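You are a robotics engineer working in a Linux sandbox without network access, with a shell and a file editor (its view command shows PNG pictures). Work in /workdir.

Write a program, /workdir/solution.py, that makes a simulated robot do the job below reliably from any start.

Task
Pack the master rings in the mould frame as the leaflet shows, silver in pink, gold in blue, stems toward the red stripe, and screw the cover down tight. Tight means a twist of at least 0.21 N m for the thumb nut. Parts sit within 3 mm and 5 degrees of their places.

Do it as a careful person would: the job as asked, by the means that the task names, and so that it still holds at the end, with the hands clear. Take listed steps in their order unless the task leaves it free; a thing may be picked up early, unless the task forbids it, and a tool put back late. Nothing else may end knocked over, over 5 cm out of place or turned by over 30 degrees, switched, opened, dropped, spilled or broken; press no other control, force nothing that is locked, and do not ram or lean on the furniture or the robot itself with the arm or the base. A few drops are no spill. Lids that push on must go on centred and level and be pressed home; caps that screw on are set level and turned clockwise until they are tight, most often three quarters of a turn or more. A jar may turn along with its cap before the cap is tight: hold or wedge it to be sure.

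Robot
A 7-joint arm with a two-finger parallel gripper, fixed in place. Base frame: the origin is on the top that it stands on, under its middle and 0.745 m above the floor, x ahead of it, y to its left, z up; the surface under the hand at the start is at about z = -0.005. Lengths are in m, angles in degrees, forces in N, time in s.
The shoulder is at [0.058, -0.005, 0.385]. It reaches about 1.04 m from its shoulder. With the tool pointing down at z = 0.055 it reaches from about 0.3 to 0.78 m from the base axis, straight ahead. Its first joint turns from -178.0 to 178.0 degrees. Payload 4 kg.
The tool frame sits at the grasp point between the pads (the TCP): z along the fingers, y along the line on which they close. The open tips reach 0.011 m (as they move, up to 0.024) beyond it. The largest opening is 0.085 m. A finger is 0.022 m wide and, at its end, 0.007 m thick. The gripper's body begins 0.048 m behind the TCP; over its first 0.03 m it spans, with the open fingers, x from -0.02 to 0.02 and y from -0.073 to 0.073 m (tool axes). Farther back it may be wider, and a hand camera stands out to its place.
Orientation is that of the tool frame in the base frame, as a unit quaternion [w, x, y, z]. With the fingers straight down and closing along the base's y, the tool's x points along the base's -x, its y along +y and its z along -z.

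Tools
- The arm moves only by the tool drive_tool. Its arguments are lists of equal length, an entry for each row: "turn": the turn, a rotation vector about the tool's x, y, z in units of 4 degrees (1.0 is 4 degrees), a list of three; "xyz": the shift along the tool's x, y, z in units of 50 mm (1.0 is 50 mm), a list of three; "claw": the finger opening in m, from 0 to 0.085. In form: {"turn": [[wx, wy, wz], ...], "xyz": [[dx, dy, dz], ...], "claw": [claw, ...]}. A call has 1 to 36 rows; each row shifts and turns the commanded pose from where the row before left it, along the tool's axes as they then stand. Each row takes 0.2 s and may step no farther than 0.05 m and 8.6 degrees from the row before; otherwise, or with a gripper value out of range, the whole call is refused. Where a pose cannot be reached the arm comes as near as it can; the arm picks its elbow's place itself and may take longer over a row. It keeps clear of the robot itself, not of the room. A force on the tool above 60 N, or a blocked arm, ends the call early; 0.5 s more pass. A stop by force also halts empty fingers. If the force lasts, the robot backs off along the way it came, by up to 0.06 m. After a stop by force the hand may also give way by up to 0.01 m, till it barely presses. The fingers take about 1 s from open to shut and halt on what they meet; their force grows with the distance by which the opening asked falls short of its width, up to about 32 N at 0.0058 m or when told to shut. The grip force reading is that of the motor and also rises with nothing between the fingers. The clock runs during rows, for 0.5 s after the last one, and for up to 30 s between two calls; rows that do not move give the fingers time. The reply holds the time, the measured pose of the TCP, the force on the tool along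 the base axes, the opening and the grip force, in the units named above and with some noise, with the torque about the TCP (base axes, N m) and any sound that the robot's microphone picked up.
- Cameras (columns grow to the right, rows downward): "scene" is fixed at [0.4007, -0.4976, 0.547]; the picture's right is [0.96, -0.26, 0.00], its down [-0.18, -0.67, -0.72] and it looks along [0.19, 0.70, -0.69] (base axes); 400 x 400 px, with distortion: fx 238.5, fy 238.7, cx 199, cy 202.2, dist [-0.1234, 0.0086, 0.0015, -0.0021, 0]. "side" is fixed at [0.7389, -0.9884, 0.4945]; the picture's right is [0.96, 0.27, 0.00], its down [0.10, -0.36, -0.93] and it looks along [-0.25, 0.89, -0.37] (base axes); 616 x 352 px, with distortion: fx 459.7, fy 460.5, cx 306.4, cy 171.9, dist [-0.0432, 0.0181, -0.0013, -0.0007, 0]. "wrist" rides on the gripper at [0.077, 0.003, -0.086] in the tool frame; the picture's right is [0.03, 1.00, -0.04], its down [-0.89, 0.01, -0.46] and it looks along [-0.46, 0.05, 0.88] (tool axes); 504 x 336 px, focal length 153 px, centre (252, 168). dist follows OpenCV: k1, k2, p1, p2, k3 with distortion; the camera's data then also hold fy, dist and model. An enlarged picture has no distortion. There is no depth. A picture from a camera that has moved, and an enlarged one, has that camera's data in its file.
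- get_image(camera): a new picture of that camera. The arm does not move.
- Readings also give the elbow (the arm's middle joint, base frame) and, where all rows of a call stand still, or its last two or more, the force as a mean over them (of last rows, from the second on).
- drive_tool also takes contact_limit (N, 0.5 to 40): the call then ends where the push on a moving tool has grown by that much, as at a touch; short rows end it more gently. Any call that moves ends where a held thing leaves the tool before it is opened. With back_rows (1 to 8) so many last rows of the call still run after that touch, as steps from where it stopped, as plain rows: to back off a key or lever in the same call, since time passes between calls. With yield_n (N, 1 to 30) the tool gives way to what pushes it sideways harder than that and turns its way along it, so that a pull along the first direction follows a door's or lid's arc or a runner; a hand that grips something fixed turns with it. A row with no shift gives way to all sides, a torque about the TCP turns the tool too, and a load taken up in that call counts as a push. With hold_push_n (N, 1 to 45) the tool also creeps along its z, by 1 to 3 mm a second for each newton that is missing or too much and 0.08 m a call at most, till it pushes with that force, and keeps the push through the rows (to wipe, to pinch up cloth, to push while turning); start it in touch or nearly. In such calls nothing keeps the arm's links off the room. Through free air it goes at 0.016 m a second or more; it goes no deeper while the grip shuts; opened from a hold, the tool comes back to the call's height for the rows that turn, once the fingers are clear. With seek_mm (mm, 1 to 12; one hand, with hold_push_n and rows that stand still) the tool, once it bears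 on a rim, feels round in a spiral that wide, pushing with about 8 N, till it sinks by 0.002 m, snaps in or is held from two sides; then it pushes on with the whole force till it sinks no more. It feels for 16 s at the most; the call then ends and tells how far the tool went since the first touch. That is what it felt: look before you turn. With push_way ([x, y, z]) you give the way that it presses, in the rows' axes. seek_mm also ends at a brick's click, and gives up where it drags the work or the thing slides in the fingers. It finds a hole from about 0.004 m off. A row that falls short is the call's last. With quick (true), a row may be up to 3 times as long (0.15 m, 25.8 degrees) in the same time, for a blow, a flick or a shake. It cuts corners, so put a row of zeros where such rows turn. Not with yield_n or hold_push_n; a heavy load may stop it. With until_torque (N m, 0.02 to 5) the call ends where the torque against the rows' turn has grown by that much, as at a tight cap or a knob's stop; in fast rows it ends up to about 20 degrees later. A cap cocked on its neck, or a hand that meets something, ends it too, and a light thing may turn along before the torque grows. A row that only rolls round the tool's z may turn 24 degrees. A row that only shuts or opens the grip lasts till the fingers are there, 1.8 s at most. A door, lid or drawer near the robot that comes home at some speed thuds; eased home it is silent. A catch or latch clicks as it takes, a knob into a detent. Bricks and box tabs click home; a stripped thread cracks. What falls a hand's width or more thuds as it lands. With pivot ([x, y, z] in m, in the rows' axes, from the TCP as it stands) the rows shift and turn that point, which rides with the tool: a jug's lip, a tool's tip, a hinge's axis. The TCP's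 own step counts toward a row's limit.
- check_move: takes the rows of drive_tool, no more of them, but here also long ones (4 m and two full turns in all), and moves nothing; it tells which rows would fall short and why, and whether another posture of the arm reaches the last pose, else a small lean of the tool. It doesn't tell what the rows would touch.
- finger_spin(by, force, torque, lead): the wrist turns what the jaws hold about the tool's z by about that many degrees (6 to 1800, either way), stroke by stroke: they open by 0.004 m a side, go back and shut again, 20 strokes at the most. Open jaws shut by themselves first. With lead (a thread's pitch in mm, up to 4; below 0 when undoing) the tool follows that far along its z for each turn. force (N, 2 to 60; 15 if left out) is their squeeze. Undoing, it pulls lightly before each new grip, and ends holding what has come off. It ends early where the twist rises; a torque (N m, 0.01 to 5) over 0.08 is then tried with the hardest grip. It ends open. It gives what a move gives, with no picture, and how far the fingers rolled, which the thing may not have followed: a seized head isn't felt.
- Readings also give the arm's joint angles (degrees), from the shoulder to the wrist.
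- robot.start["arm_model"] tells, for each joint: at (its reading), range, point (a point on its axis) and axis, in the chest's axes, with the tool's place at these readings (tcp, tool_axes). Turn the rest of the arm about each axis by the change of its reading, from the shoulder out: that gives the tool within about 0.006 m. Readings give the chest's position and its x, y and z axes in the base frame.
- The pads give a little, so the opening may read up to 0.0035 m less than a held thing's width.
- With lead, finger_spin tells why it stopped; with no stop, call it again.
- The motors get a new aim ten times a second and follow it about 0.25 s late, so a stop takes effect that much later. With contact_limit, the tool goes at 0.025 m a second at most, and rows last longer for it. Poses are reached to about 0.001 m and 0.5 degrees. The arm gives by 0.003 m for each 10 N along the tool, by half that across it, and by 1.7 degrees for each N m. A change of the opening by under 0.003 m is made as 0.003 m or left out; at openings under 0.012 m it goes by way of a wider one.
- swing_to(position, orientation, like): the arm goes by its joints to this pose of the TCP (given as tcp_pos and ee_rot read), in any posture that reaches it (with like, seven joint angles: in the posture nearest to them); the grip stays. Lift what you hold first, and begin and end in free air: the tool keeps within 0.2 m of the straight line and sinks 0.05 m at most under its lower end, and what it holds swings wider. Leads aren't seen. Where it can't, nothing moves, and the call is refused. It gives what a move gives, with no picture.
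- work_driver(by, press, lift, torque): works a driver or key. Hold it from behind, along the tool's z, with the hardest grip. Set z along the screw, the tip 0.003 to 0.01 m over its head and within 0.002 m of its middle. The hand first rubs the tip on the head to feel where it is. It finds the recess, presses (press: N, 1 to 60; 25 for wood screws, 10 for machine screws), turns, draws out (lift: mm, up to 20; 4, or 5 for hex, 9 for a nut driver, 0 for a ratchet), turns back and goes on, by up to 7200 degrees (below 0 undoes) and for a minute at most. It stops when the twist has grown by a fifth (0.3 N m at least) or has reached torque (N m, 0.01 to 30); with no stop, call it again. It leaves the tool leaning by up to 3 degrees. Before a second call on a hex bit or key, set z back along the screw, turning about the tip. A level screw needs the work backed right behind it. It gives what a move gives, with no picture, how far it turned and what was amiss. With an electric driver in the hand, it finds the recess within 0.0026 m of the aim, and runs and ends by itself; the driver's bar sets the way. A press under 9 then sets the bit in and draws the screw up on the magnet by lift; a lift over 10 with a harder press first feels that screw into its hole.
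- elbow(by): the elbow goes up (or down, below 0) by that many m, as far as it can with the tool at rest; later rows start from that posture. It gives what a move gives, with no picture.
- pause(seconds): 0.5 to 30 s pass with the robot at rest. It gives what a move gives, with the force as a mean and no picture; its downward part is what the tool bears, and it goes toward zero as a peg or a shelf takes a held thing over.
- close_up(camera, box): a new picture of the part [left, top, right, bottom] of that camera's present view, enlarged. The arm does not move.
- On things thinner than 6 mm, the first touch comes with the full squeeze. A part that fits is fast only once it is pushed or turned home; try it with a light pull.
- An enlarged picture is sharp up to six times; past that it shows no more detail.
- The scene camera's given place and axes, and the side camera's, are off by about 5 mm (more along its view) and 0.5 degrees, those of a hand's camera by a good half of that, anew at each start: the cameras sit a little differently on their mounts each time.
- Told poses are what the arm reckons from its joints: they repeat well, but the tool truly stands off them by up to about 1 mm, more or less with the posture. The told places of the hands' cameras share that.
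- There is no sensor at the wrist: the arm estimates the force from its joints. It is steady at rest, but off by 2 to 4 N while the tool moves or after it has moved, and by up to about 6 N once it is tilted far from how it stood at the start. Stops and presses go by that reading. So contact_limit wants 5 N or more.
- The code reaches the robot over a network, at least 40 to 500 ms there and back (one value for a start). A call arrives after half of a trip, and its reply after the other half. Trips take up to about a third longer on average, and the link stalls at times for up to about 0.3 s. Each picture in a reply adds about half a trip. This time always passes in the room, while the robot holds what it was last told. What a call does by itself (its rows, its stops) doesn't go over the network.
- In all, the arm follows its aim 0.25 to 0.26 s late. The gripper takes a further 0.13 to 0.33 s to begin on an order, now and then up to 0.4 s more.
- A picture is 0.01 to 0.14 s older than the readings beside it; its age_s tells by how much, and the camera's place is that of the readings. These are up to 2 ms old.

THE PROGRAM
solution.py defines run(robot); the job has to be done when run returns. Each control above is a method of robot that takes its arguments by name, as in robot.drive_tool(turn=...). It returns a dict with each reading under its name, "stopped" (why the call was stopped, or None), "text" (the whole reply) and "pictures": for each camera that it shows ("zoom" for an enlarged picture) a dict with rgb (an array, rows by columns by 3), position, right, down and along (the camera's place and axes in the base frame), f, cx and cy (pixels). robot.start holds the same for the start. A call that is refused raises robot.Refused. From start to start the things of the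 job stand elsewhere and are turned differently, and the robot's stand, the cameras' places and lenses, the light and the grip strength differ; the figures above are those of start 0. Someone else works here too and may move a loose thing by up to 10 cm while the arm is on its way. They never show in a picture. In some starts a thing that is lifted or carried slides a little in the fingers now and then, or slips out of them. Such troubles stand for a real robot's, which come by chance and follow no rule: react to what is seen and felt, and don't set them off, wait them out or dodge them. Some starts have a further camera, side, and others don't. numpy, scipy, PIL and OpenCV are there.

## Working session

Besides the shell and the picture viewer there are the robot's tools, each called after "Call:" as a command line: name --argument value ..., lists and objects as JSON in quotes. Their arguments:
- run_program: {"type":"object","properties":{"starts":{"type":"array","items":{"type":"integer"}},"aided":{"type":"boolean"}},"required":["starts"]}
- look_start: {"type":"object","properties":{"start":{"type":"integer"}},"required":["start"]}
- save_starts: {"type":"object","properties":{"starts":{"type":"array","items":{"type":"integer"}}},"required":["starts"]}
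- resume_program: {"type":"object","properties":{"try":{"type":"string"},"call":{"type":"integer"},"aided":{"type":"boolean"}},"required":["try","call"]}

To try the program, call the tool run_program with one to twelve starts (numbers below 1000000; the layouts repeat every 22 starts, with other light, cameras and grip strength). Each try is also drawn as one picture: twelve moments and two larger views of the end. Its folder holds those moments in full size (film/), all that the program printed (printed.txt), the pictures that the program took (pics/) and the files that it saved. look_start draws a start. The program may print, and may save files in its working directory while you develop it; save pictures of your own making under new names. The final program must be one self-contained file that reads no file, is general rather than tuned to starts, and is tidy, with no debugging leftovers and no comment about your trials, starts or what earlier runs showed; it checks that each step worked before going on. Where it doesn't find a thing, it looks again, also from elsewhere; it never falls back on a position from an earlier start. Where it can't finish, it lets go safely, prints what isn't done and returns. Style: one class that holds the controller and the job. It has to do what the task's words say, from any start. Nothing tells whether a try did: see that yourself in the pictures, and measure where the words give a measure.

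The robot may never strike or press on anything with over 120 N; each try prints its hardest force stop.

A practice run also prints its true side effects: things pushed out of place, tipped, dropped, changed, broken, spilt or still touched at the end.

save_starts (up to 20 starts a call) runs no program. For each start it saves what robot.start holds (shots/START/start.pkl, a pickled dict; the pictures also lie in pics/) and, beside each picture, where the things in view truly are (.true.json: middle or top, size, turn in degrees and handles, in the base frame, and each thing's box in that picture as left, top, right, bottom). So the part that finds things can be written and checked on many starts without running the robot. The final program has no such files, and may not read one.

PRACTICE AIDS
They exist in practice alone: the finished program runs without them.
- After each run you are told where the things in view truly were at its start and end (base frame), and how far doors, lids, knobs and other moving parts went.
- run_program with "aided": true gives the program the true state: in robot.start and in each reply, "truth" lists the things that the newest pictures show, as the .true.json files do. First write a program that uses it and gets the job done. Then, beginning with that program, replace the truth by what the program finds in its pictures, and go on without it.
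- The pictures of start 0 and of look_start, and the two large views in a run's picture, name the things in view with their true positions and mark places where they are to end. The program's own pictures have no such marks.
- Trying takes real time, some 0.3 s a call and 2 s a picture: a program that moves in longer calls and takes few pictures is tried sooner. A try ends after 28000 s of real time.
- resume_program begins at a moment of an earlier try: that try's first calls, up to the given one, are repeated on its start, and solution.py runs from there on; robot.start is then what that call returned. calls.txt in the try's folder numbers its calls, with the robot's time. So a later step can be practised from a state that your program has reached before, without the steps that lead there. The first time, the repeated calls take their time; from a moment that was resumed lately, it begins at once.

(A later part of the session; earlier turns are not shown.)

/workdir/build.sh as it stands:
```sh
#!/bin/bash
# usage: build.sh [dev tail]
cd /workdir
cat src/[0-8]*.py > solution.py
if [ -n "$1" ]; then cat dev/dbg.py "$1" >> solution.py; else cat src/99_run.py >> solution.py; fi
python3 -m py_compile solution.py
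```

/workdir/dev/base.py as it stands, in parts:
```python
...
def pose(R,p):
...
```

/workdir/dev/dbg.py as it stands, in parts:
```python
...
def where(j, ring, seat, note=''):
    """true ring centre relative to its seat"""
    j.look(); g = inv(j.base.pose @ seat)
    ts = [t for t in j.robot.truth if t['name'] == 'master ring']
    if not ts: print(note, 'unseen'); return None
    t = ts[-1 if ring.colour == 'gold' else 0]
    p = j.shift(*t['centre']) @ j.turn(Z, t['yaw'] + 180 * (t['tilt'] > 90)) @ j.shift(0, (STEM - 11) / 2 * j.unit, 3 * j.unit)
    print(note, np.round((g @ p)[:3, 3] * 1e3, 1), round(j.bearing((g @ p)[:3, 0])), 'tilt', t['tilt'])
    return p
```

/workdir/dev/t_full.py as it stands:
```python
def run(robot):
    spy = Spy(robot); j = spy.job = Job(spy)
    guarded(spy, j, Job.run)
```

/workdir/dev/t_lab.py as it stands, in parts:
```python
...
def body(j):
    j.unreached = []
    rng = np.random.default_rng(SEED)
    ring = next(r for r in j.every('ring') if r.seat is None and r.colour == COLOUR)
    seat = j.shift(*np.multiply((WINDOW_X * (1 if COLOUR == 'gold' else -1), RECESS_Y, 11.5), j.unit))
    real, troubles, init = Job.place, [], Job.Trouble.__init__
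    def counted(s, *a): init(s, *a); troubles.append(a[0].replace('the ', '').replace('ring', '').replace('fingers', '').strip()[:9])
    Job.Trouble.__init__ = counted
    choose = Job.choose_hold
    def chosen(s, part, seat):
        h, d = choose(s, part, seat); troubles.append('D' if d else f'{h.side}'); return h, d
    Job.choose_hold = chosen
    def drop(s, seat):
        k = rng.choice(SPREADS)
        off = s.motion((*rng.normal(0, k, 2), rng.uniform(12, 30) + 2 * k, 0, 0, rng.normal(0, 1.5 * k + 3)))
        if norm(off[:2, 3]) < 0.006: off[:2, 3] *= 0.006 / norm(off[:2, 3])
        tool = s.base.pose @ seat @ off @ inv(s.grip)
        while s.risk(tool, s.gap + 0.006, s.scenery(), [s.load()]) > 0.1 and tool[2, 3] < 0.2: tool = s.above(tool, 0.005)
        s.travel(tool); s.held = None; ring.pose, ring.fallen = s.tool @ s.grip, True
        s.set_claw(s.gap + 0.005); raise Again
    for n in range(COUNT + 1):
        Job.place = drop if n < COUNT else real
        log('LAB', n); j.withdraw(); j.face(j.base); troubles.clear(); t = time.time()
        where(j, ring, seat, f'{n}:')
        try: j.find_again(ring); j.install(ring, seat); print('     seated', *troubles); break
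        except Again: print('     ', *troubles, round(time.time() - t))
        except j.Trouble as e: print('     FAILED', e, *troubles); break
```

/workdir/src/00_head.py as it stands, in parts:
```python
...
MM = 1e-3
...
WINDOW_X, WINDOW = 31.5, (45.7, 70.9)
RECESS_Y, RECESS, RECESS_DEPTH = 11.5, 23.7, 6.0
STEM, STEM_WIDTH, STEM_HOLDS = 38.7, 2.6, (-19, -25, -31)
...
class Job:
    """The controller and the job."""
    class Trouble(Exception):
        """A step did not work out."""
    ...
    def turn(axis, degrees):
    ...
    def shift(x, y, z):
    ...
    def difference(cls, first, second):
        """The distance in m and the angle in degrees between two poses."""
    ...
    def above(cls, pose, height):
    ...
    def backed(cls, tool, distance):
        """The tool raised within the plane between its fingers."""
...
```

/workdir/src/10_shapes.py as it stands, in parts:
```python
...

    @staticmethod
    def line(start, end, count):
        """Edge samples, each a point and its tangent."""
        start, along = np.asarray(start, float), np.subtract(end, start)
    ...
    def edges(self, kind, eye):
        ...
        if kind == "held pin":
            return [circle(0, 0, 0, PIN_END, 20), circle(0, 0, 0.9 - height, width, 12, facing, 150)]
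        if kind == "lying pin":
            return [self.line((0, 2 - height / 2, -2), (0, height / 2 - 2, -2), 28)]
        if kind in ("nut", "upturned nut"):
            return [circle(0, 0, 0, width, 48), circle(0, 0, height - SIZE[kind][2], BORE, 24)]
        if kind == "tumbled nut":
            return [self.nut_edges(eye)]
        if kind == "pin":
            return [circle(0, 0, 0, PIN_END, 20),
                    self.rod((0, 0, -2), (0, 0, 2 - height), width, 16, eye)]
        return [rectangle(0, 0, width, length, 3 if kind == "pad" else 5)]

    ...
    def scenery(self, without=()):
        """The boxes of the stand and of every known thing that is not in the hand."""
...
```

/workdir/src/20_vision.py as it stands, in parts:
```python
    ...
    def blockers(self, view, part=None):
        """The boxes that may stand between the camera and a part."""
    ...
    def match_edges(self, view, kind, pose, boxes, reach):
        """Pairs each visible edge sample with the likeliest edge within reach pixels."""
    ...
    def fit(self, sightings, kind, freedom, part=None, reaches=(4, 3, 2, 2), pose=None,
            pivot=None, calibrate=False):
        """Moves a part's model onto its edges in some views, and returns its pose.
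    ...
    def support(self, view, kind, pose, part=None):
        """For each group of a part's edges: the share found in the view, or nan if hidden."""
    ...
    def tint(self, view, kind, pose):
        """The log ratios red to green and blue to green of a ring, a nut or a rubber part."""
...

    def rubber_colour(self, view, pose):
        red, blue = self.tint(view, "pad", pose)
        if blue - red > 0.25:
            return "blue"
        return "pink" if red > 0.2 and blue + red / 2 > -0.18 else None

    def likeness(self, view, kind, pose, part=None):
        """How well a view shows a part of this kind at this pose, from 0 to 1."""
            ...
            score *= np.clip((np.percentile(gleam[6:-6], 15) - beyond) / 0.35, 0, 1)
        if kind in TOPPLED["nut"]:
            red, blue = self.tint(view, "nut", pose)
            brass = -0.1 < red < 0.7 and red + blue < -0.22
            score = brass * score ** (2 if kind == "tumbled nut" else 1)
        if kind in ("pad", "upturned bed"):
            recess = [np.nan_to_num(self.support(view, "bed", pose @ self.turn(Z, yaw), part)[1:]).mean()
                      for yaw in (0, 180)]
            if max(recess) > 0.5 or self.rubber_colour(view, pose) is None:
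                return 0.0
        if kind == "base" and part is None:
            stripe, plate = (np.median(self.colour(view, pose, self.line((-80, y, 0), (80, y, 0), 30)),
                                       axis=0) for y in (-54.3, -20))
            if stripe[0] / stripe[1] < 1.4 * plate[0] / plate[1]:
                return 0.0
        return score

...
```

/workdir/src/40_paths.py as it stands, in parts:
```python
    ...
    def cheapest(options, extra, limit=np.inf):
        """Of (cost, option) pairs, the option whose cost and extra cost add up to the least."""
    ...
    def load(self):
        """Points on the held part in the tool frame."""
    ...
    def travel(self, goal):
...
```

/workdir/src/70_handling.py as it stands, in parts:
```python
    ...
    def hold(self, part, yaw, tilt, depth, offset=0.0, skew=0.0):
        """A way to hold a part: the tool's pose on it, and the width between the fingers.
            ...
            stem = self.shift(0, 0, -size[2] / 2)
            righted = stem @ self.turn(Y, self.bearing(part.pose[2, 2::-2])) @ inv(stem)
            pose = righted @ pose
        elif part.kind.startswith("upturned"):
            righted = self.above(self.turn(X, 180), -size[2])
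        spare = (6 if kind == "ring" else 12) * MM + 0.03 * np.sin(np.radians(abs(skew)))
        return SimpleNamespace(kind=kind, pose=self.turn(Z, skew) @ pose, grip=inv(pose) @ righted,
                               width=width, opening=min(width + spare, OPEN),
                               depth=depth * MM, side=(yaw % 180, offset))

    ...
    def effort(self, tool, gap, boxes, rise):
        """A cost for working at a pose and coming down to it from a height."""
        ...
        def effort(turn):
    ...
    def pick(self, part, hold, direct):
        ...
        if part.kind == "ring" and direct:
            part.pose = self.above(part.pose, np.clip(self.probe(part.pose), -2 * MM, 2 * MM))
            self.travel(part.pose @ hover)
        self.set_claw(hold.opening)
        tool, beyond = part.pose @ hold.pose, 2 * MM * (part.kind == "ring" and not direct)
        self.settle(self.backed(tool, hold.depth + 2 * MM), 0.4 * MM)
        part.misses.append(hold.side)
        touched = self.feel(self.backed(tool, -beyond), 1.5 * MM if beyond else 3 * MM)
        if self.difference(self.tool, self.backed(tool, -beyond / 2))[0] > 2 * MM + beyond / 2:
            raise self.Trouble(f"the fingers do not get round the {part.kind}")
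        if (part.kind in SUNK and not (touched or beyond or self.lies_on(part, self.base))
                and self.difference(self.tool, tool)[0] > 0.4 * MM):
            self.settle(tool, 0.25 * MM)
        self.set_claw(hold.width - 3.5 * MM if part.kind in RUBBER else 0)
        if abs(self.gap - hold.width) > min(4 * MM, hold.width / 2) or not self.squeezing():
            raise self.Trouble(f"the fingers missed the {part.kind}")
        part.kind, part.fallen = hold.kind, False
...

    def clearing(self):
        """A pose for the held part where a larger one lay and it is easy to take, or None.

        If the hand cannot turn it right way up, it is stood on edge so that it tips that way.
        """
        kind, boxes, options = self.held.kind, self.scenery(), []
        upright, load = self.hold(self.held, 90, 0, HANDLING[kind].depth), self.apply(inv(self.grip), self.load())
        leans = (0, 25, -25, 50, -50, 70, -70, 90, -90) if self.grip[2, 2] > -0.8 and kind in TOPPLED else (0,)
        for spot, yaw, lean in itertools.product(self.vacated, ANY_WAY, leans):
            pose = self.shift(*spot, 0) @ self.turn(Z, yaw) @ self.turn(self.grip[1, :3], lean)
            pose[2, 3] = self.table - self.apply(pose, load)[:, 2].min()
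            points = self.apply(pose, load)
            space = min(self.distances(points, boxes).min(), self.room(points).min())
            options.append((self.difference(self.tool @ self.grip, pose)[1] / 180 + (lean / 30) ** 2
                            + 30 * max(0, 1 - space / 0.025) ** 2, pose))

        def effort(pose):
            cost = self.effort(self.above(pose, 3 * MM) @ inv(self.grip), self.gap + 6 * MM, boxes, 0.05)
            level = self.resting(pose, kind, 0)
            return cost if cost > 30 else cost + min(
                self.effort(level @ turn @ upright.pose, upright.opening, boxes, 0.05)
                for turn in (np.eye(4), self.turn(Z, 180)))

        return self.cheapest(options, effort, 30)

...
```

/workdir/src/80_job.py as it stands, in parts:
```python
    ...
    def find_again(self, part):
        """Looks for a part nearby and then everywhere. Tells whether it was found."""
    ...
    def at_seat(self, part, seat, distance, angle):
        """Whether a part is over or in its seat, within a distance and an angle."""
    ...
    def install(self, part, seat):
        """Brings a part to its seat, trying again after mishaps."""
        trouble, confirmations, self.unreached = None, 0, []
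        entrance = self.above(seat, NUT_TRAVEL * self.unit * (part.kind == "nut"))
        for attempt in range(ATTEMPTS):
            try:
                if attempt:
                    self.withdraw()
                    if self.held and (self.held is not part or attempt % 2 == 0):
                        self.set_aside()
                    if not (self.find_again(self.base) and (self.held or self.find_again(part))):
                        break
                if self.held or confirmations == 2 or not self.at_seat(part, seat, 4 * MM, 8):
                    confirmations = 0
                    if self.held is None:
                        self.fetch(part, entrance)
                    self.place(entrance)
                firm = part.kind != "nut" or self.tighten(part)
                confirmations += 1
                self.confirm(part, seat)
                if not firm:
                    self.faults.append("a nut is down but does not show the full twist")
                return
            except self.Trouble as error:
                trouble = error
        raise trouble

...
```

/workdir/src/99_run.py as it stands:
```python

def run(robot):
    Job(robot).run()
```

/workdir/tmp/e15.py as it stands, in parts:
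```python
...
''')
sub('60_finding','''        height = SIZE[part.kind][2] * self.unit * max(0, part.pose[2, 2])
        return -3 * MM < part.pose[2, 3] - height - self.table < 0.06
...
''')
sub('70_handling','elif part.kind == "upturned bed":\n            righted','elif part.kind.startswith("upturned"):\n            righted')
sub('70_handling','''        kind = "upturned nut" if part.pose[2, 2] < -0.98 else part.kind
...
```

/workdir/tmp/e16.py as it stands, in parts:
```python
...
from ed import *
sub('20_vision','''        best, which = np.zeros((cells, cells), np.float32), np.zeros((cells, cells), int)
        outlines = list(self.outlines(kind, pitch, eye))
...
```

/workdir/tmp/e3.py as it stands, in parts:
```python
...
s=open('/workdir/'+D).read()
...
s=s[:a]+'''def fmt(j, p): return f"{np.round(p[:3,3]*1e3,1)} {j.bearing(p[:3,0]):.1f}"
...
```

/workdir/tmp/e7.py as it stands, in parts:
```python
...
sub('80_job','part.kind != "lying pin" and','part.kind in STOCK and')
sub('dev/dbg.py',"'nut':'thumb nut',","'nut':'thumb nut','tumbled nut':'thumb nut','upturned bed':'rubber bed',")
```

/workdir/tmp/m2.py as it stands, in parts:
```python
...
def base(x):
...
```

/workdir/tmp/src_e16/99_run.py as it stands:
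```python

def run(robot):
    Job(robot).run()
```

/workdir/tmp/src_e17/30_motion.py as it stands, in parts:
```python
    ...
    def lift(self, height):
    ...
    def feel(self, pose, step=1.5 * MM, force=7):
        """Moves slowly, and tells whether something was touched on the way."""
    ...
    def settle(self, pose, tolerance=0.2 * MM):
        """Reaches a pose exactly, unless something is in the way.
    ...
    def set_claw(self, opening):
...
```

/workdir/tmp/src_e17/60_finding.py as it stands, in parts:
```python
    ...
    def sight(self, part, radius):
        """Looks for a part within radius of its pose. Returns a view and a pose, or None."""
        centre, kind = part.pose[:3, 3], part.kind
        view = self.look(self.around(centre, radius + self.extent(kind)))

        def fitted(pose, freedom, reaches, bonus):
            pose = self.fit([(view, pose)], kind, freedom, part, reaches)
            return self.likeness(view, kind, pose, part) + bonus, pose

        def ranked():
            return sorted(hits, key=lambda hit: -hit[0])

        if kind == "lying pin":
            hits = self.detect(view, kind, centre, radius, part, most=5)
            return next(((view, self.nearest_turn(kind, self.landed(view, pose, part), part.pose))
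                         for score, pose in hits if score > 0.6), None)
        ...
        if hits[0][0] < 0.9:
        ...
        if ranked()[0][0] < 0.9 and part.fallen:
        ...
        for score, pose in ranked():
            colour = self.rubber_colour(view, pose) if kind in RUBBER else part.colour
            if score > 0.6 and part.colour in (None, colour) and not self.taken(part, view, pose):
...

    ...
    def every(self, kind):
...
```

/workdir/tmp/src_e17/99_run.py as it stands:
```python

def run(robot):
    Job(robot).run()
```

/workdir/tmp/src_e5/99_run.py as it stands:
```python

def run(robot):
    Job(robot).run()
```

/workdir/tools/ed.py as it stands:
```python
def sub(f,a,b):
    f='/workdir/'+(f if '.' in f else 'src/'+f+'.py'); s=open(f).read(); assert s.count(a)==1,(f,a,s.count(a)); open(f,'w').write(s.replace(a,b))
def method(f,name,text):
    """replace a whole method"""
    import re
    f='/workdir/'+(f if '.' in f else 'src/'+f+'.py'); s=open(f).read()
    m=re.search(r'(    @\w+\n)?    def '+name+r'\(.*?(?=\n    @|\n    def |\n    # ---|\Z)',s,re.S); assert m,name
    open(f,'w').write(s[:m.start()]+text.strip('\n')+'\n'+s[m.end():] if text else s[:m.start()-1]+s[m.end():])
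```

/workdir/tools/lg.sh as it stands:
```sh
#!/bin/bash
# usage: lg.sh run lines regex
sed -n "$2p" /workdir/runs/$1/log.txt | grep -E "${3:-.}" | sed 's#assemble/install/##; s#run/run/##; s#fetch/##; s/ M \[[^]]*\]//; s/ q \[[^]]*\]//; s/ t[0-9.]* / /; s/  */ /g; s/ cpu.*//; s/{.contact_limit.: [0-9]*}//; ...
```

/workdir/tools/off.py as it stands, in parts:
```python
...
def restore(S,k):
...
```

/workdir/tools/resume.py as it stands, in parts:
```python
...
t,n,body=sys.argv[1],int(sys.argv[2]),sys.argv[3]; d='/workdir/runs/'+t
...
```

View /workdir/tmp/a.png

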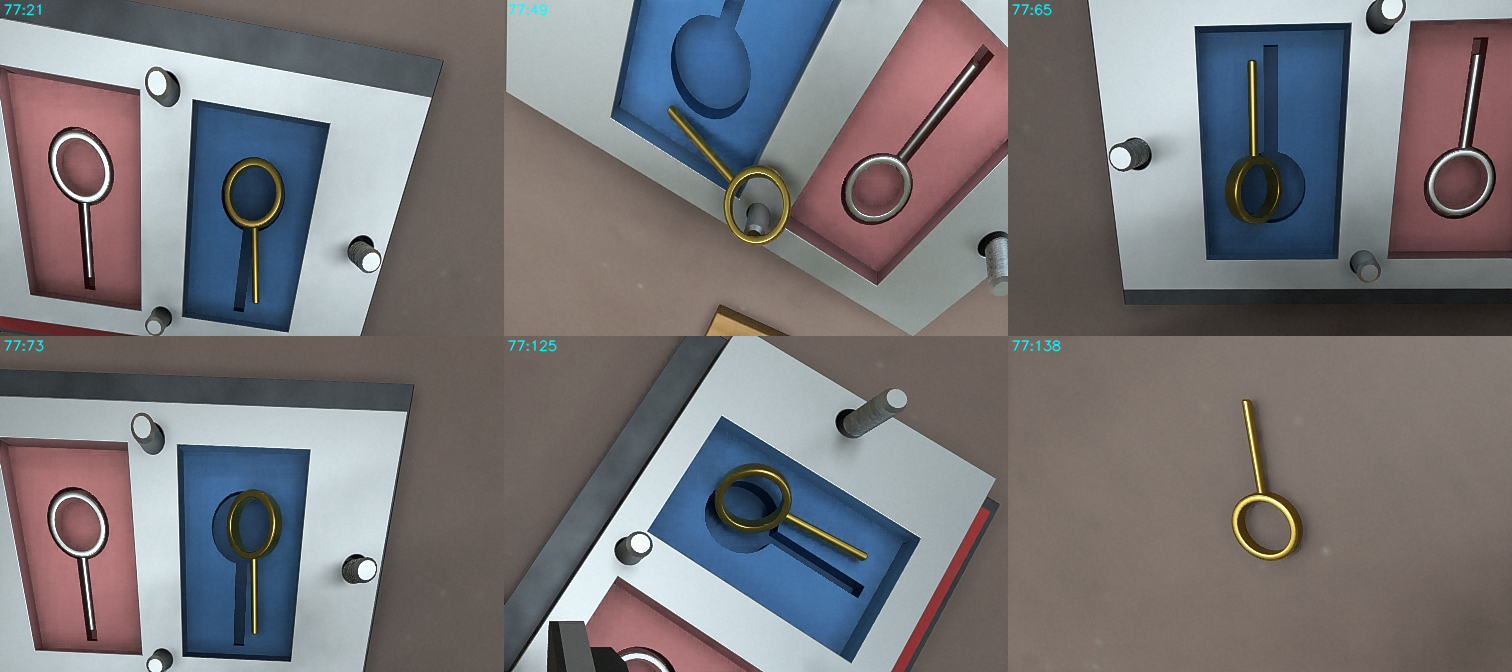

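```bash
cd /workdir && python3 - <<'E'
import sys; sys.path.insert(0,'tools')
from ed import *
sub('dev/dbg.py',"j.turn(Z, t['yaw']) @ j.shift(0, (STEM - 11) / 2","j.turn(Z, t['yaw'] + 180 * (t['tilt'] > 90)) @ j.shift(0, (STEM - 11) / 2")
sub('dev/dbg.py',", 'tilt', t['tilt'], '| F', j.reply['ft_force'])",", 'tilt', t['tilt'])")
E
cat > tmp/b.py <<'E'
def body(j):
    j.unreached = []
    ring = next(r for r in j.every('ring') if r.colour == 'gold')
    seat = j.shift(*np.multiply((WINDOW_X, RECESS_Y, 11.5), j.unit))
    where(j, ring, seat, 'start'); goal = j.base.pose @ seat
    tool = min((goal @ j.hold(ring, y, 0, 0.5).pose for y in (90, 270)), key=lambda t: j.effort(j.above(t, .02), 0.04, j.scenery([ring]), .05))
    j.set_claw(0.042); j.travel(j.above(tool, 0.04)); j.settle(j.above(tool, 0.015))
    j.feel(tool); print((j.tool - tool)[2, 3]); j.lift(0.001)
    j.set_claw(0.026); where(j, ring, seat, f'closed {j.gap} {(j.tool - tool)[2, 3]:.4f}')
    j.feel(tool); where(j, ring, seat, f'down {j.gap} {(j.tool - tool)[2, 3]:.4f}')
    j.set_claw(0.022); where(j, ring, seat, f'closed {j.gap} {(j.tool - tool)[2, 3]:.4f}')
    j.feel(tool); where(j, ring, seat, f'down {j.gap} {(j.tool - tool)[2, 3]:.4f}')
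    j.set_claw(0.025); j.lift(0.04); where(j, ring, seat, 'lifted')
E
python3 tools/resume.py 051_start77 809 tmp/b.py
```

```text
(no output)
```

Call:
resume_program --try "051_start77" --call 809 --aided true

```text
start 77: the program ran to its end; ended at 1344 s after 25 calls; force stops 0; side effects: none; picture: runs/056_start77/film.png
truly, at the start (base frame, m): mould clamp base middle [0.491, 0.157, 0.022], turned -17.0 degrees; double mould frame middle [0.263, 0.15, 0.004], turned -6.0 degrees; cover plate middle [0.523, -0.019, 0.008], turned -25.0 degrees; guide pin middle [0.649, 0.252, 0.018], turned -174.0 degrees; rubber bed middle [0.14, 0.451, 0.001], turned -124.0 degrees; master ring middle [0.429, 0.286, 0.017], turned -5.0 degrees; rubber pad middle [0.202, 0.267, 0.011], turned 19.0 degrees; guide pin middle [0.684, 0.263, 0.018], turned -42.0 degrees; rubber bed middle [0.024, 0.366, 0.001], turned -174.0 degrees; master ring middle [0.488, 0.272, 0.017], turned -12.0 degrees; rubber pad middle [0.735, 0.135, 0.011], turned 12.0 degrees; thumb nut middle [0.481, 0.355, 0.003], turned -177.0 degrees; thumb nut middle [0.712, 0.263, 0.018], turned -162.0 degrees; leaflet middle [0.478, 0.48, 0.125], turned -2.0 degrees; wooden block middle [0.202, 0.267, 0.002], turned 19.0 degrees; talc jar middle [0.051, 0.545, 0.044], turned 23.0 degrees
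truly, at the end (base frame, m): mould clamp base middle [0.491, 0.157, 0.022], turned -17.0 degrees; double mould frame middle [0.492, 0.158, 0.018], turned 164.0 degrees; cover plate middle [0.523, -0.019, 0.008], turned -25.0 degrees; guide pin middle [0.502, 0.192, 0.02], turned -136.0 degrees; rubber bed middle [0.463, 0.166, 0.014], turned -17.0 degrees; master ring middle [0.462, 0.164, 0.017], turned -17.0 degrees; rubber pad middle [0.202, 0.267, 0.011], turned 19.0 degrees; guide pin middle [0.481, 0.124, 0.02], turned -17.0 degrees; rubber bed middle [0.52, 0.149, 0.014], turned -16.0 degrees; master ring middle [0.523, 0.147, 0.021], turned -1.0 degrees; rubber pad middle [0.735, 0.135, 0.011], turned 12.0 degrees; thumb nut middle [0.481, 0.355, 0.003], turned -177.0 degrees; thumb nut middle [0.711, 0.263, 0.018], turned -162.0 degrees; ring rest middle [0.461, 0.292, 0.007], turned -12.0 degrees; pin block middle [0.706, 0.27, 0.003], turned 18.0 degrees; wooden block middle [0.735, 0.135, 0.002], turned 12.0 degrees
start [5.8 1.2 5.4] 9 tilt 32
0.005424927854922698
closed 0.0259 0.0064 [4.8 1.9 4.4] 8 tilt 28
down 0.0259 0.0013 [2.2 1.3 4.4] 15 tilt 17
closed 0.022 0.0012 [0.8 0.9 4.4] 17 tilt 16
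down 0.022 0.0014 [0.8 0.9 4.4] 17 tilt 16
lifted [1.  1.  4.4] 16 tilt 12
real 25 cpu 1 MB 213
```

```bash
cd /workdir && python3 - <<'E'
import sys; sys.path.insert(0,'tools')
from ed import *
sub('70_handling','side=(yaw % 180, offset))','side="stem" if by_stem else (yaw % 180, offset))')
sub('70_handling','self.difference(self.tool, self.backed(tool, -beyond / 2))[0] > 2 * MM + beyond / 2:','self.difference(self.tool, tool)[0] > 2 * MM + beyond:')
sub('70_handling','''    def clearing(self):
''','''    def centre(self, ring, seat):
        """Pushes a ring that leans half in its recess to the middle, by closing in on its seat."""
        boxes = self.scenery([ring])
        options = [(abs(tilt) / 5, self.base.pose @ seat @ self.hold(ring, yaw, tilt, 0.5).pose)
                   for yaw in ACROSS for tilt in range(-15, 16, 5)]
        tool = self.cheapest(options, lambda tool: self.effort(self.above(tool, 0.01), 0.04, boxes, 0.04))
        if tool is None:
            return
        self.set_claw(42 * self.unit)
        self.travel(self.above(tool, 0.04))
        self.settle(self.above(tool, 0.016))
        for opening in (27, 23):
            self.feel(tool)
            self.lift(MM)
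            self.set_claw(opening * self.unit)
        self.set_claw(26 * self.unit)
        self.lift(0.035)

    def clearing(self):
''')
sub('80_job','''                        break
                if self.held or confirmations''','''                        break
                leaning = part.kind == "ring" and not self.held and abs(part.pose[2, 0]) > 0.25
                if leaning and attempt % 3 == 1 and self.at_seat(part, seat, 0.01, 30):
                    self.centre(part, seat)
                    continue
                if self.held or confirmations''')
sub('dev/t_lab.py',"try: j.find_again(ring); j.install","try: first.append(1); j.install")
sub('dev/t_lab.py',"    def drop(s, seat):","""    first, at_seat, centre = [], Job.at_seat, Job.centre
    def once(s, *a):
        if first: first.clear(); raise s.Trouble('>')
        return at_seat(s, *a)
    def centred(s, *a): troubles.append('CENTRE'); centre(s, *a)
    Job.at_seat, Job.centre = once, centred
    def drop(s, seat):""")
sub('dev/t_lab.py',"rng.normal(0, 1.5 * k + 3)","rng.choice((-1, 1)) * (8 + abs(rng.normal(0, 1.5 * k)))")
E
(echo "SEED, COLOUR, COUNT, SPREADS = 3, 'gold', 12, (5, 10, 20)"; cat dev/t_lab.py) > tmp/b.py; python3 tools/resume.py 051_start77 809 tmp/b.py
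```

```text
(no output)
```

Call:
resume_program --try "051_start77" --call 809 --aided true

```text
start 77: the program ran to its end; ended at 3884 s after 1611 calls; force stops 0; side effects: none; picture: runs/057_start77/film.png
truly, at the start (base frame, m): mould clamp base middle [0.491, 0.157, 0.022], turned -17.0 degrees; double mould frame middle [0.263, 0.15, 0.004], turned -6.0 degrees; cover plate middle [0.523, -0.019, 0.008], turned -25.0 degrees; guide pin middle [0.649, 0.252, 0.018], turned -174.0 degrees; rubber bed middle [0.14, 0.451, 0.001], turned -124.0 degrees; master ring middle [0.429, 0.286, 0.017], turned -5.0 degrees; rubber pad middle [0.202, 0.267, 0.011], turned 19.0 degrees; guide pin middle [0.684, 0.263, 0.018], turned -42.0 degrees; rubber bed middle [0.024, 0.366, 0.001], turned -174.0 degrees; master ring middle [0.488, 0.272, 0.017], turned -12.0 degrees; rubber pad middle [0.735, 0.135, 0.011], turned 12.0 degrees; thumb nut middle [0.481, 0.355, 0.003], turned -177.0 degrees; thumb nut middle [0.712, 0.263, 0.018], turned -162.0 degrees; leaflet middle [0.478, 0.48, 0.125], turned -2.0 degrees; wooden block middle [0.202, 0.267, 0.002], turned 19.0 degrees; talc jar middle [0.051, 0.545, 0.044], turned 23.0 degrees
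truly, at the end (base frame, m): mould clamp base middle [0.491, 0.158, 0.022], turned -17.0 degrees; double mould frame middle [0.491, 0.158, 0.018], turned 164.0 degrees; cover plate middle [0.523, -0.019, 0.008], turned -25.0 degrees; guide pin middle [0.501, 0.192, 0.02], turned -136.0 degrees; rubber bed middle [0.462, 0.167, 0.014], turned -17.0 degrees; master ring middle [0.461, 0.165, 0.017], turned -17.0 degrees; rubber pad middle [0.202, 0.267, 0.011], turned 19.0 degrees; guide pin middle [0.481, 0.124, 0.02], turned -17.0 degrees; rubber bed middle [0.52, 0.15, 0.014], turned -17.0 degrees; master ring middle [0.52, 0.148, 0.017], turned 163.0 degrees; rubber pad middle [0.735, 0.135, 0.011], turned 12.0 degrees; thumb nut middle [0.481, 0.355, 0.003], turned -177.0 degrees; thumb nut middle [0.711, 0.263, 0.018], turned -162.0 degrees; ring rest middle [0.461, 0.292, 0.007], turned -12.0 degrees; wooden block middle [0.735, 0.135, 0.002], turned 12.0 degrees; pin block middle [0.706, 0.27, 0.003], turned 18.0 degrees
0: [5.8 1.2 5.4] 9 tilt 32
      > CENTRE stem D 143
1: [-50.7   9.4   6.4] -22 tilt 0
      > stem D 101
2: [-1.6  1.   7.4] -49 tilt 23
      > stem slipped o D 116
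3: [ 0.5 -2.2  7.4] -31 tilt 171
      > stem D 102
4: [ 8.3 -4.5  6.4] 14 tilt 180
      > (150, 7) D 94
5: [31.3 12.6 12.4] -15 tilt 180
      > does not  does not  (0, 0) missed cannot be does not  D 331
6: [15.7 -1.9 12.4] 26 tilt 155
      > (135, 0) D slipped o D slipped o D 417
7: [1.6 8.9 5.4] 24 tilt 177
      > (90, 0) D 131
8: [-4.3 25.4  7.4] 10 tilt 157
      > (30, 0) has moved (45, 7) D 168
9: [ -5.  -18.6   9.4] -26 tilt 172
      > (45, 7) D 96
10: [-4.3  2.4  5.4] -3 tilt 149
     seated > CENTRE
real 1862 cpu 405 MB 424
```

```bash
cd /workdir && tools/lg.sh 057_start77 '1,$' 'LAB|DBG sight ring|DBG measure ring|TROUBLE|shot .*sight|DBG probe' | awk '/shot/{s=$3;next} /sight|TROUBLE/{print s, $0; next} {print}' | sed 's/DBG //; s/ring gold //' | awk '/LAB 5/,/LAB 6/' | head -24
```

```text
LAB 5
66 TROUBLE > run/install
70 sight r0.050 NONE TRUE [-0.4 1.9 30.1] yaw 178.3 tilt 180/0
71 sight r0.050 NONE TRUE [-0.4 1.9 30.1] yaw 178.3 tilt 180/0
72 sight r0.050 [524. 158.4 33.4] -19.6 [0.78 0.79]
73 sight r0.020 [519.4 160.4 33.4] -14.6 [0.65 0.62]
measure ring [521.3 159.7 25.2] -16.6 True TRUE [29.4 11.7 5.9] yaw 164.6 tilt 180/5
probe 0.02
74 TROUBLE the ring does not sit in its place run/install/confirm
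77 sight r0.050 NONE TRUE [27.5 12.5 30.1] yaw 165.0 tilt 180/0
78 sight r0.050 NONE TRUE [27.5 12.5 30.1] yaw 165.0 tilt 180/0
79 sight r0.050 [519.6 156.2 39.5] -16.3 [0.88 0.96]
80 sight r0.020 NONE TRUE [30.9 15.5 -4.7] yaw 164.3 tilt 180/6
81 sight r0.020 [530.9 179.2 57.2] -17.5 [0.72 0.92]
measure ring [521.4 161. 19.4] -12.7 False TRUE [30.8 8.4 3.5] yaw 160.7 tilt 180/21
82 sight r0.050 [522.2 157.6 41. ] -16.5 [0.8 1. ]
83 sight r0.020 NONE TRUE [29.6 13.7 -3.7] yaw 164.5 tilt 180/11
84 sight r0.020 NONE TRUE [29.6 13.7 -3.7] yaw 164.5 tilt 180/11
85 sight r0.050 [519.8 155.6 39.5] -16.2 [0.93 1. ]
86 sight r0.020 [524.5 163.8 39.5] -17.7 [0.75 0.96]
measure ring [521.2 159.2 22.2] -16.2 True TRUE [30. 12.3 2.3] yaw 164.2 tilt 180/17
probe 0.22
87 TROUBLE the ring does not sit in its place run/install/confirm
90 sight r0.050 NONE TRUE [28.4 12.6 30.1] yaw 165.3 tilt 180/0
```

```bash
cd /workdir && python3 tools/show.py 3 1 057_start77:72 :73 :74 :79 :82 :86; cat tools/off.py tools/show.py; ls tools dev
```

```text
import sys,glob,pickle,time; sys.path.insert(0,'/workdir/tools')
import numpy as np, cv2
from sh import grid
np.set_printoptions(suppress=True,precision=3,linewidth=180)
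ns={}; exec(compile(''.join(open(f).read() for f in sorted(glob.glob('/workdir/src/[0-8]*.py'))),'sol','exec'),ns); globals().update({k:v for k,v in ns.items() if not k.startswith('__')})
def blank(S):
    return Job(SimpleNamespace(start=S[0]['start']))
def restore(S,k):
    j=blank(S); vars(j).update(pickle.loads(S[k]['state'])); j.tool=S[k]['T']; j.joints=S[k]['q']; return j,dev(j,S[k])
def mapim(H,T,sc=2):
    im=cv2.applyColorMap(((H+.04)*700).clip(0,255).astype(np.uint8),cv2.COLORMAP_JET)[...,::-1].copy(); im[H<-.5]=255
    im=cv2.resize(im[::-1,::-1],None,fx=sc,fy=sc,interpolation=cv2.INTER_NEAREST)
    Q=lambda x,y:(int((1.2-y)*100*sc*16),int((1.3-x)*100*sc*16))
    for t in T:
        a=np.radians(t['yaw']); R=np.array([[np.cos(a),-np.sin(a)],[np.sin(a),np.cos(a)]])
        cv2.polylines(im,[np.array([Q(*(np.array(t['centre'][:2])+R@(np.array(t['size'][:2])/2*s))) for s in ((1,1),(1,-1),(-1,-1),(-1,1))])],True,(0,0,0),1,cv2.LINE_AA,4)
    return im
def dev(j,s):
    j.gap=s['gap']; return j.develop(s['pic'])
def overlay(j,v,kind,pose,im=None,part=None,sc=1):
    if im is None: im=cv2.resize(v.rgb.astype(np.uint8),None,fx=sc,fy=sc,interpolation=cv2.INTER_CUBIC)
    m=j.match_edges(v,kind,pose,j.blockers(v,part),3)
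    for u,s,d in zip(j.project(v,j.apply(pose,m.model*j.unit)),m.seen,m.miss):
        if abs(u).max()<2000: cv2.circle(im,tuple((((u+.5)*sc-.5)*16).astype(int)),9,((0,255,0) if d<1.3 else (255,0,0)) if s else (0,0,255),-1,cv2.LINE_AA,4)
    return im
NAME={'base':'mould clamp base','frame':'double mould frame','cover':'cover plate','bed':'rubber bed','pad':'rubber pad','ring':'master ring','pin':'guide pin','nut':'thumb nut','block':'pin block'}
def truths(S):
    out=[]
    for t in S[0]['start']['truth']+[t for s in S for t in s['truth']]:
        if not any(o['name']==t['name'] and np.allclose(o['centre'],t['centre'],atol=.004) for o in out): out.append(t)
    return out
def txy(t):
    c=np.array(t['centre'][:2])
    if t['name']=='master ring': a=np.radians(t['yaw']); c=c+np.array([-np.sin(a),np.cos(a)])*t['size'][1]*.279
    return c
# show.py cols scale run:shot[:kind] ...   overlays the job's belief for held part / given kind
import sys; sys.path.insert(0,'/workdir/tools')
from off import *
C={}; ims=[]; lab=[]
for a in sys.argv[3:]:
    a=a.split(':')
    if a[0]: run=a[0]
    if run not in C: C={run:pickle.load(open(glob.glob(f'/workdir/runs/{run}')[0]+'/shots.pkl','rb'))}
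    S=C[run]; j,v=restore(S,int(a[1])); sc=float(sys.argv[2]); im=cv2.resize(v.rgb.astype(np.uint8),None,fx=sc,fy=sc,interpolation=cv2.INTER_CUBIC if sc>1 else cv2.INTER_AREA)
    for kind in a[2:]:
        if kind=='held': overlay(j,v,j.held.kind,j.tool_in(v)@j.grip,im,j.held,sc)
        for p in j.every(kind):
            if p is not j.held: overlay(j,v,kind,p.pose,im,p,sc)
    ims.append(im); lab.append(run[-2:]+':'+a[1])
grid(ims,int(sys.argv[1]),'/workdir/tmp/a.png',1,lab)
dev:
base.py
dbg.py
e1.py
e2.py
e3.py
t_drop.py
t_full.py
t_lab.py
t_pins.py
t_probe.py
t_rings.py
t_survey.py

tools:
ba.py
cg.py
ctx.sh
depthstat.py
dg.sh
ed.py
geo.py
lg.sh
lp.py
lp_collect.py
maps.py
mont.py
mz.py
off.py
plan.py
planall.sh
resume.py
ringstat.py
sh.py
show.py
slides.py
slips.py
stat.py
touch.py
tr.py
truth.py
```

View /workdir/tmp/a.png

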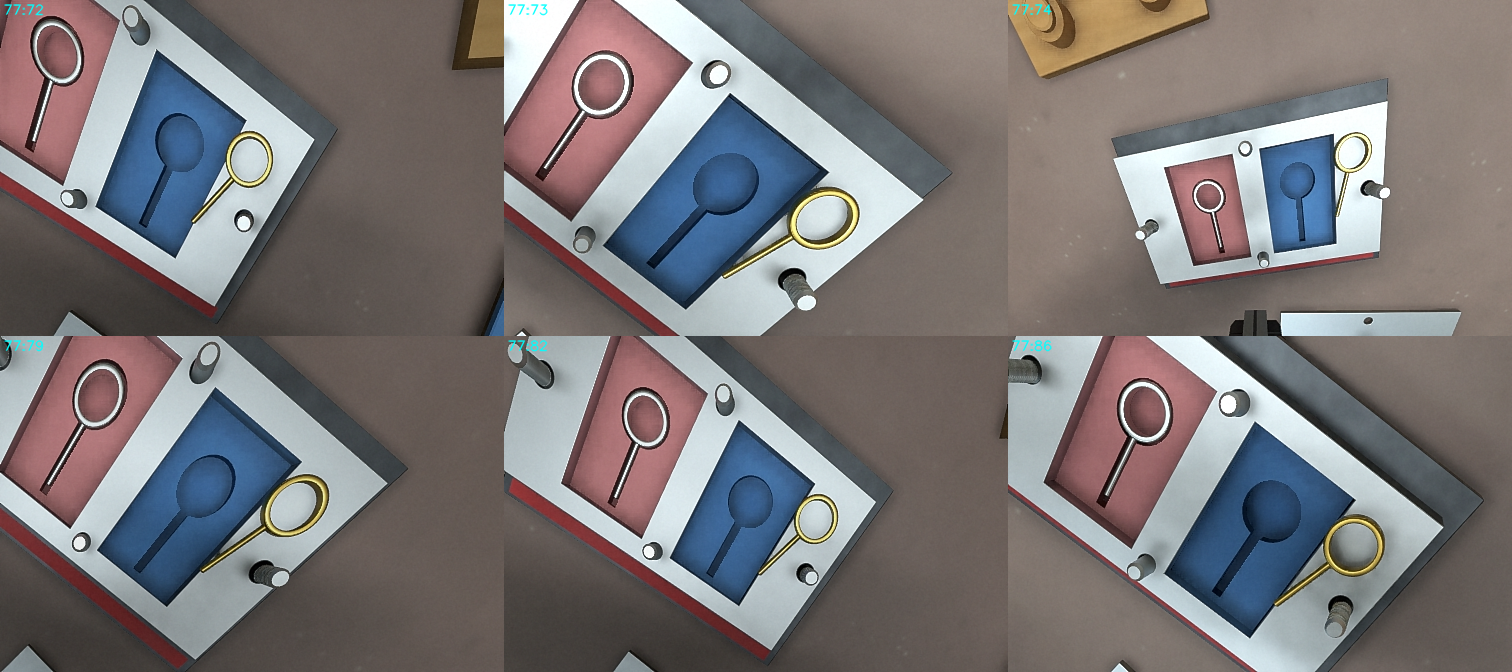

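```bash
cd /workdir && export OMP_NUM_THREADS=1 && cat > tmp/tint.py <<'E'
import sys; sys.path.insert(0,'/workdir/tools')
from off import *
for f in sorted(glob.glob('/workdir/runs/031*/shots.pkl')+glob.glob('/workdir/runs/046*/shots.pkl')+glob.glob('/workdir/runs/051*/shots.pkl')):
    S=pickle.load(open(f,'rb')); R={}
    for k,s in enumerate(S):
        if 'sight' not in s['who']: continue
        st=pickle.loads(s['state']); P=st['parts']
        if any(p.kind=='pad' and p.seat is not None for p in P) or (st['steps'] and st['steps'][0][0]=='pad' and 'confirm' in s['who']): continue
        if not any(p.kind=='bed' and p.seat is not None for p in P): continue
        j,v=restore(S,k)
        for b in j.every('bed'):
            if b.seat is None: continue
            pose=b.pose@j.shift(0,RECESS_Y*j.unit,0); ring=next(r for r in j.every('ring') if r.colour=={'pink':'silver','blue':'gold'}[b.colour])
            if j.held is not None: continue
            if ring.seat is None and j.steps[0][1]==ring.colour: continue
            pose=j.fit([(v,pose)],'ring',(1,1,0,0,0,1.5),ring); sup=j.support(v,'ring',pose,ring)
            m=j.match_edges(v,'ring',pose,j.blockers(v,ring),3)
            if m.seen.mean()<.9: continue
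            R.setdefault(b.colour+('+' if ring.seat is not None else '-'),[]).append(np.r_[j.tint(v,'ring',pose),j.likeness(v,'ring',pose,ring)])
    o=[]
    for k in ('pink+','pink-','blue+','blue-'):
        if k in R:
            a=np.array(R[k]); x=a[:,0] if k[0]=='p' else a[:,1]-a[:,0]; o.append(f"{k} {x.min():.2f}..{x.max():.2f} L{a[:,2].min() if k[-1]=='+' else a[:,2].max():.2f}")
    print(f[-12:-10],' | '.join(o),flush=True)
E
python3 tmp/tint.py
```

```text
45 pink+ 0.02..0.02 L1.00 | pink- 0.54..0.54 L0.53 | blue- 0.88..0.88 L0.49
46 pink+ -0.01..-0.01 L1.00 | pink- 0.46..0.46 L0.49 | blue- 0.87..0.87 L0.50
47 pink+ 0.00..0.00 L1.00 | pink- 0.62..0.62 L0.55 | blue- 0.82..0.82 L0.51
48 pink+ -0.02..-0.02 L1.00 | pink- 0.40..0.40 L0.41 | blue- 0.86..0.86 L0.54
52 pink+ 0.00..0.00 L1.00 | pink- 0.43..0.68 L0.57 | blue- 0.75..0.75 L0.49
53 pink+ 0.00..0.00 L1.00 | pink- 0.44..0.44 L0.40 | blue- 0.75..0.75 L0.53
80 pink+ -0.07..0.42 L0.00 | pink- 0.42..0.42 L0.46 | blue+ -0.53..-0.11 L0.53 | blue- 0.84..1.08 L0.52
81 pink+ 0.05..0.13 L0.97 | pink- 0.57..0.78 L0.53 | blue+ -0.43..-0.41 L1.00 | blue- 0.66..0.81 L0.50
82 pink- 0.50..0.69 L0.55
83 pink+ -0.01..0.10 L0.12 | pink- 0.44..0.50 L0.51 | blue- 0.90..1.57 L0.55
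84 pink- 0.45..0.49 L0.51 | blue- 0.86..1.12 L0.50
85 pink+ 0.01..0.05 L1.00 | pink- 0.47..0.71 L0.55 | blue+ -0.44..-0.42 L1.00 | blue- 0.80..0.93 L0.49
66 pink+ 0.04..0.05 L1.00 | pink- 0.48..0.48 L0.43 | blue- 0.64..0.83 L0.51
71 pink+ 0.08..0.08 L1.00 | pink- 0.55..0.55 L0.63 | blue- 0.65..0.65 L0.45
72 pink+ 0.01..0.01 L1.00 | pink- 0.50..0.56 L0.51 | blue- 0.80..0.80 L0.45
73 pink+ 0.00..0.04 L1.00 | pink- 0.53..0.53 L0.45 | blue+ -0.58..-0.34 L1.00 | blue- 0.52..1.22 L0.55
76 pink+ 0.00..0.61 L0.61 | pink- 0.60..0.60 L0.49 | blue- 0.72..0.72 L0.48
77 pink+ -0.05..0.34 L0.61 | pink- 0.41..0.60 L0.55 | blue- 0.85..0.85 L0.44
```

```bash
cd /workdir && python3 - <<'E'
import sys; sys.path.insert(0,'tools')
from ed import *
sub('20_vision','''    def rubber_colour(self, view, pose):
        red, blue = self.tint(view, "pad", pose)
''','''    @staticmethod
    def rubber_colour(red, blue):
''')
sub('20_vision','self.rubber_colour(view, pose) is None:','self.rubber_colour(*self.tint(view, kind, pose)) is None:')
sub('60_finding','self.rubber_colour(view, pose) if','self.rubber_colour(*self.tint(view, kind, pose)) if')
sub('20_vision','''        if kind == "pin":
            score = 0.6''','''        if kind == "ring" and part and part.colour and self.rubber_colour(*0.6 * self.tint(view, kind, pose)):
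            return 0.0
        if kind == "pin":
            score = 0.6''')
E
grep -n "choose_hold ring" -A1 runs/051_start66/log.txt | cut -c1-60 | head -2
(echo "SEED, COLOUR, COUNT, SPREADS = 4, 'silver', 10, (5, 10, 20, 30)"; cat dev/t_lab.py) > tmp/b.py; python3 tools/resume.py 051_start66 529 tmp/b.py
```

```text
659:DBG choose_hold ring yaw -90 tilt -5 direct True cpu 0.3
660-#530 t909.1 assemble/install/fetch/pick/set_claw 2  [354
```

Call:
resume_program --try "051_start66" --call 529 --aided true

```text
start 66: the program ran to its end; ended at 1309 s after 230 calls; force stops 0; side effects: none; picture: runs/058_start66/film.png
truly, at the start (base frame, m): mould clamp base middle [0.333, -0.129, 0.021], turned 57.0 degrees; double mould frame middle [0.199, 0.033, 0.004], turned -42.0 degrees; cover plate middle [0.525, -0.29, 0.007], turned 144.0 degrees; guide pin middle [0.578, -0.128, 0.017], turned 161.0 degrees; rubber bed middle [0.401, 0.32, 0.0], turned 49.0 degrees; master ring middle [0.486, 0.031, 0.019], turned -97.0 degrees; rubber pad middle [0.367, 0.132, 0.01], turned -42.0 degrees; guide pin middle [0.591, -0.163, 0.017], turned 65.0 degrees; rubber bed middle [0.262, 0.193, 0.0], turned -40.0 degrees; master ring middle [0.486, 0.091, 0.019], turned -91.0 degrees; rubber pad middle [0.862, -0.219, 0.01], turned -15.0 degrees; thumb nut middle [0.531, -0.06, 0.002], turned 24.0 degrees; thumb nut middle [0.715, -0.237, 0.002], turned 33.0 degrees
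truly, at the end (base frame, m): mould clamp base middle [0.333, -0.129, 0.021], turned 57.0 degrees; double mould frame middle [0.332, -0.13, 0.017], turned -122.0 degrees; cover plate middle [0.525, -0.29, 0.007], turned 144.0 degrees; guide pin middle [0.303, -0.111, 0.019], turned -122.0 degrees; rubber bed middle [0.315, -0.155, 0.013], turned 57.0 degrees; master ring middle [0.318, -0.157, 0.016], turned -125.0 degrees; rubber pad middle [0.367, 0.132, 0.01], turned -42.0 degrees; guide pin middle [0.362, -0.149, 0.019], turned 31.0 degrees; rubber bed middle [0.348, -0.104, 0.013], turned 58.0 degrees; master ring middle [0.486, 0.092, 0.019], turned -91.0 degrees; rubber pad middle [0.862, -0.219, 0.01], turned -15.0 degrees; thumb nut middle [0.531, -0.06, 0.002], turned 24.0 degrees; thumb nut middle [0.715, -0.237, 0.002], turned 33.0 degrees; ring rest middle [0.5, 0.06, 0.008], turned -91.0 degrees; wooden block middle [0.367, 0.132, 0.001], turned -42.0 degrees; pin block middle [0.6, -0.185, 0.002], turned -69.0 degrees
0: [254.6 -66.7   3.2] -155 tilt 0
      > D 66
1: [ -8.5  71.8 -17.8] -176 tilt 180
      > (90, 0) D 93
2: [-3.   0.9  5.2] -8 tilt 152
     seated > CENTRE
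real 266 cpu 40 MB 213
```

```bash
cd /workdir && (echo "SEED, COLOUR, COUNT, SPREADS = 5, 'silver', 12, (12, 20, 30)"; cat dev/t_lab.py) > tmp/b.py; python3 tools/resume.py 051_start66 529 tmp/b.py
```

```text
(no output)
```

Call:
resume_program --try "051_start66" --call 529 --aided true

```text
start 66: the program ran to its end; ended at 2497 s after 910 calls; force stops 0; side effects: none; picture: runs/059_start66/film.png
truly, at the start (base frame, m): mould clamp base middle [0.333, -0.129, 0.021], turned 57.0 degrees; double mould frame middle [0.199, 0.033, 0.004], turned -42.0 degrees; cover plate middle [0.525, -0.29, 0.007], turned 144.0 degrees; guide pin middle [0.578, -0.128, 0.017], turned 161.0 degrees; rubber bed middle [0.401, 0.32, 0.0], turned 49.0 degrees; master ring middle [0.486, 0.031, 0.019], turned -97.0 degrees; rubber pad middle [0.367, 0.132, 0.01], turned -42.0 degrees; guide pin middle [0.591, -0.163, 0.017], turned 65.0 degrees; rubber bed middle [0.262, 0.193, 0.0], turned -40.0 degrees; master ring middle [0.486, 0.091, 0.019], turned -91.0 degrees; rubber pad middle [0.862, -0.219, 0.01], turned -15.0 degrees; thumb nut middle [0.531, -0.06, 0.002], turned 24.0 degrees; thumb nut middle [0.715, -0.237, 0.002], turned 33.0 degrees
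truly, at the end (base frame, m): mould clamp base middle [0.333, -0.129, 0.021], turned 57.0 degrees; double mould frame middle [0.332, -0.13, 0.017], turned -122.0 degrees; cover plate middle [0.525, -0.29, 0.007], turned 144.0 degrees; rubber bed middle [0.316, -0.155, 0.013], turned 57.0 degrees; master ring middle [0.346, -0.174, 0.028], turned 59.0 degrees; rubber pad middle [0.367, 0.132, 0.01], turned -42.0 degrees; guide pin middle [0.362, -0.149, 0.019], turned 31.0 degrees; rubber bed middle [0.348, -0.104, 0.013], turned 58.0 degrees; master ring middle [0.486, 0.091, 0.019], turned -91.0 degrees; rubber pad middle [0.862, -0.219, 0.01], turned -15.0 degrees; thumb nut middle [0.531, -0.06, 0.002], turned 24.0 degrees; thumb nut middle [0.715, -0.237, 0.002], turned 33.0 degrees; talc jar middle [0.349, 0.477, 0.043], turned 0.0 degrees; shellac jar middle [0.129, 0.722, 0.043], turned -51.0 degrees; wooden block middle [0.367, 0.132, 0.001], turned -42.0 degrees
0: [254.6 -66.7   3.2] -155 tilt 0
      > D 77
1: [-44.3 -13.5  12.2] 74 tilt 0
      > D missed (75, 0) D 195
2: [-6.6 -9.1  9.2] -38 tilt 10
      > (60, 0) D 106
3: [-7.7 -6.3  6.2] 24 tilt 0
      > stem missed (135, 0) D 138
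4: [  0.4 -33.2  12.2] 2 tilt 75
     FAILED > >
real 1109 cpu 307 MB 494
```

```bash
cd /workdir && tools/lg.sh 059_start66 '1,$' 'LAB|DBG sight ring|DBG measure ring|TROUBLE|shot .*sight|DBG probe' | awk '/shot/{s=$3;next} /sight|TROUBLE/{print s, $0; next} {print}' | sed 's/DBG //; s/ring silver //' | awk '/LAB 4/,/LAB 6/' > tmp/l.txt; head -12 tmp/l.txt; a=($(grep sight tmp/l.txt | cut -d' ' -f1)); python3 tools/show.py 3 1 059_start66:${a[2]} :${a[4]} :${a[5]}
```

```text
LAB 4
60 TROUBLE > run/install
64 sight r0.050 NONE TRUE [-2.4 1.4 30. ] yaw -28.2 tilt 75/0
65 sight r0.050 NONE TRUE [-2.4 1.4 30. ] yaw -28.2 tilt 75/0
66 sight r0.050 NONE TRUE [-2.4 1.4 16.5] yaw -28.2 tilt 75/0
67 sight r0.050 NONE TRUE [-2.4 1.4 16.5] yaw -28.2 tilt 75/0
68 sight r0.050 NONE TRUE [-2.4 1.4 1.1] yaw -28.2 tilt 75/0
69 sight r0.050 NONE TRUE [-2.4 1.4 1.1] yaw -28.2 tilt 75/0
70 sight r0.050 NONE TRUE [ -2.9 0.8 -71.6] yaw -28.2 tilt 75/1
71 sight r0.050 NONE TRUE [ -2.9 0.8 -71.6] yaw -28.2 tilt 75/1
72 sight r0.140 NONE TRUE [-2.4 1.4 30. ] yaw -28.2 tilt 75/0
73 sight r0.140 NONE TRUE [-2.4 1.4 30. ] yaw -28.2 tilt 75/0
```

View /workdir/tmp/a.png

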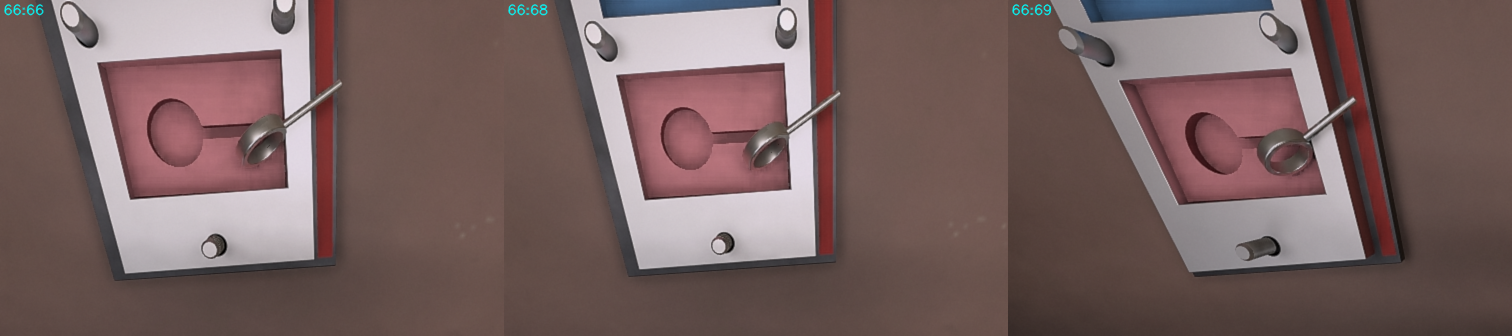

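```bash
cd /workdir && rm -rf tmp/src_e18; cp -r src tmp/src_e18; ./build.sh dev/t_full.py; df -h . | tail -1; du -sh runs
```

```text
/dev/vda        252G  9.0G   73G  11% /
6.8G	runs
```

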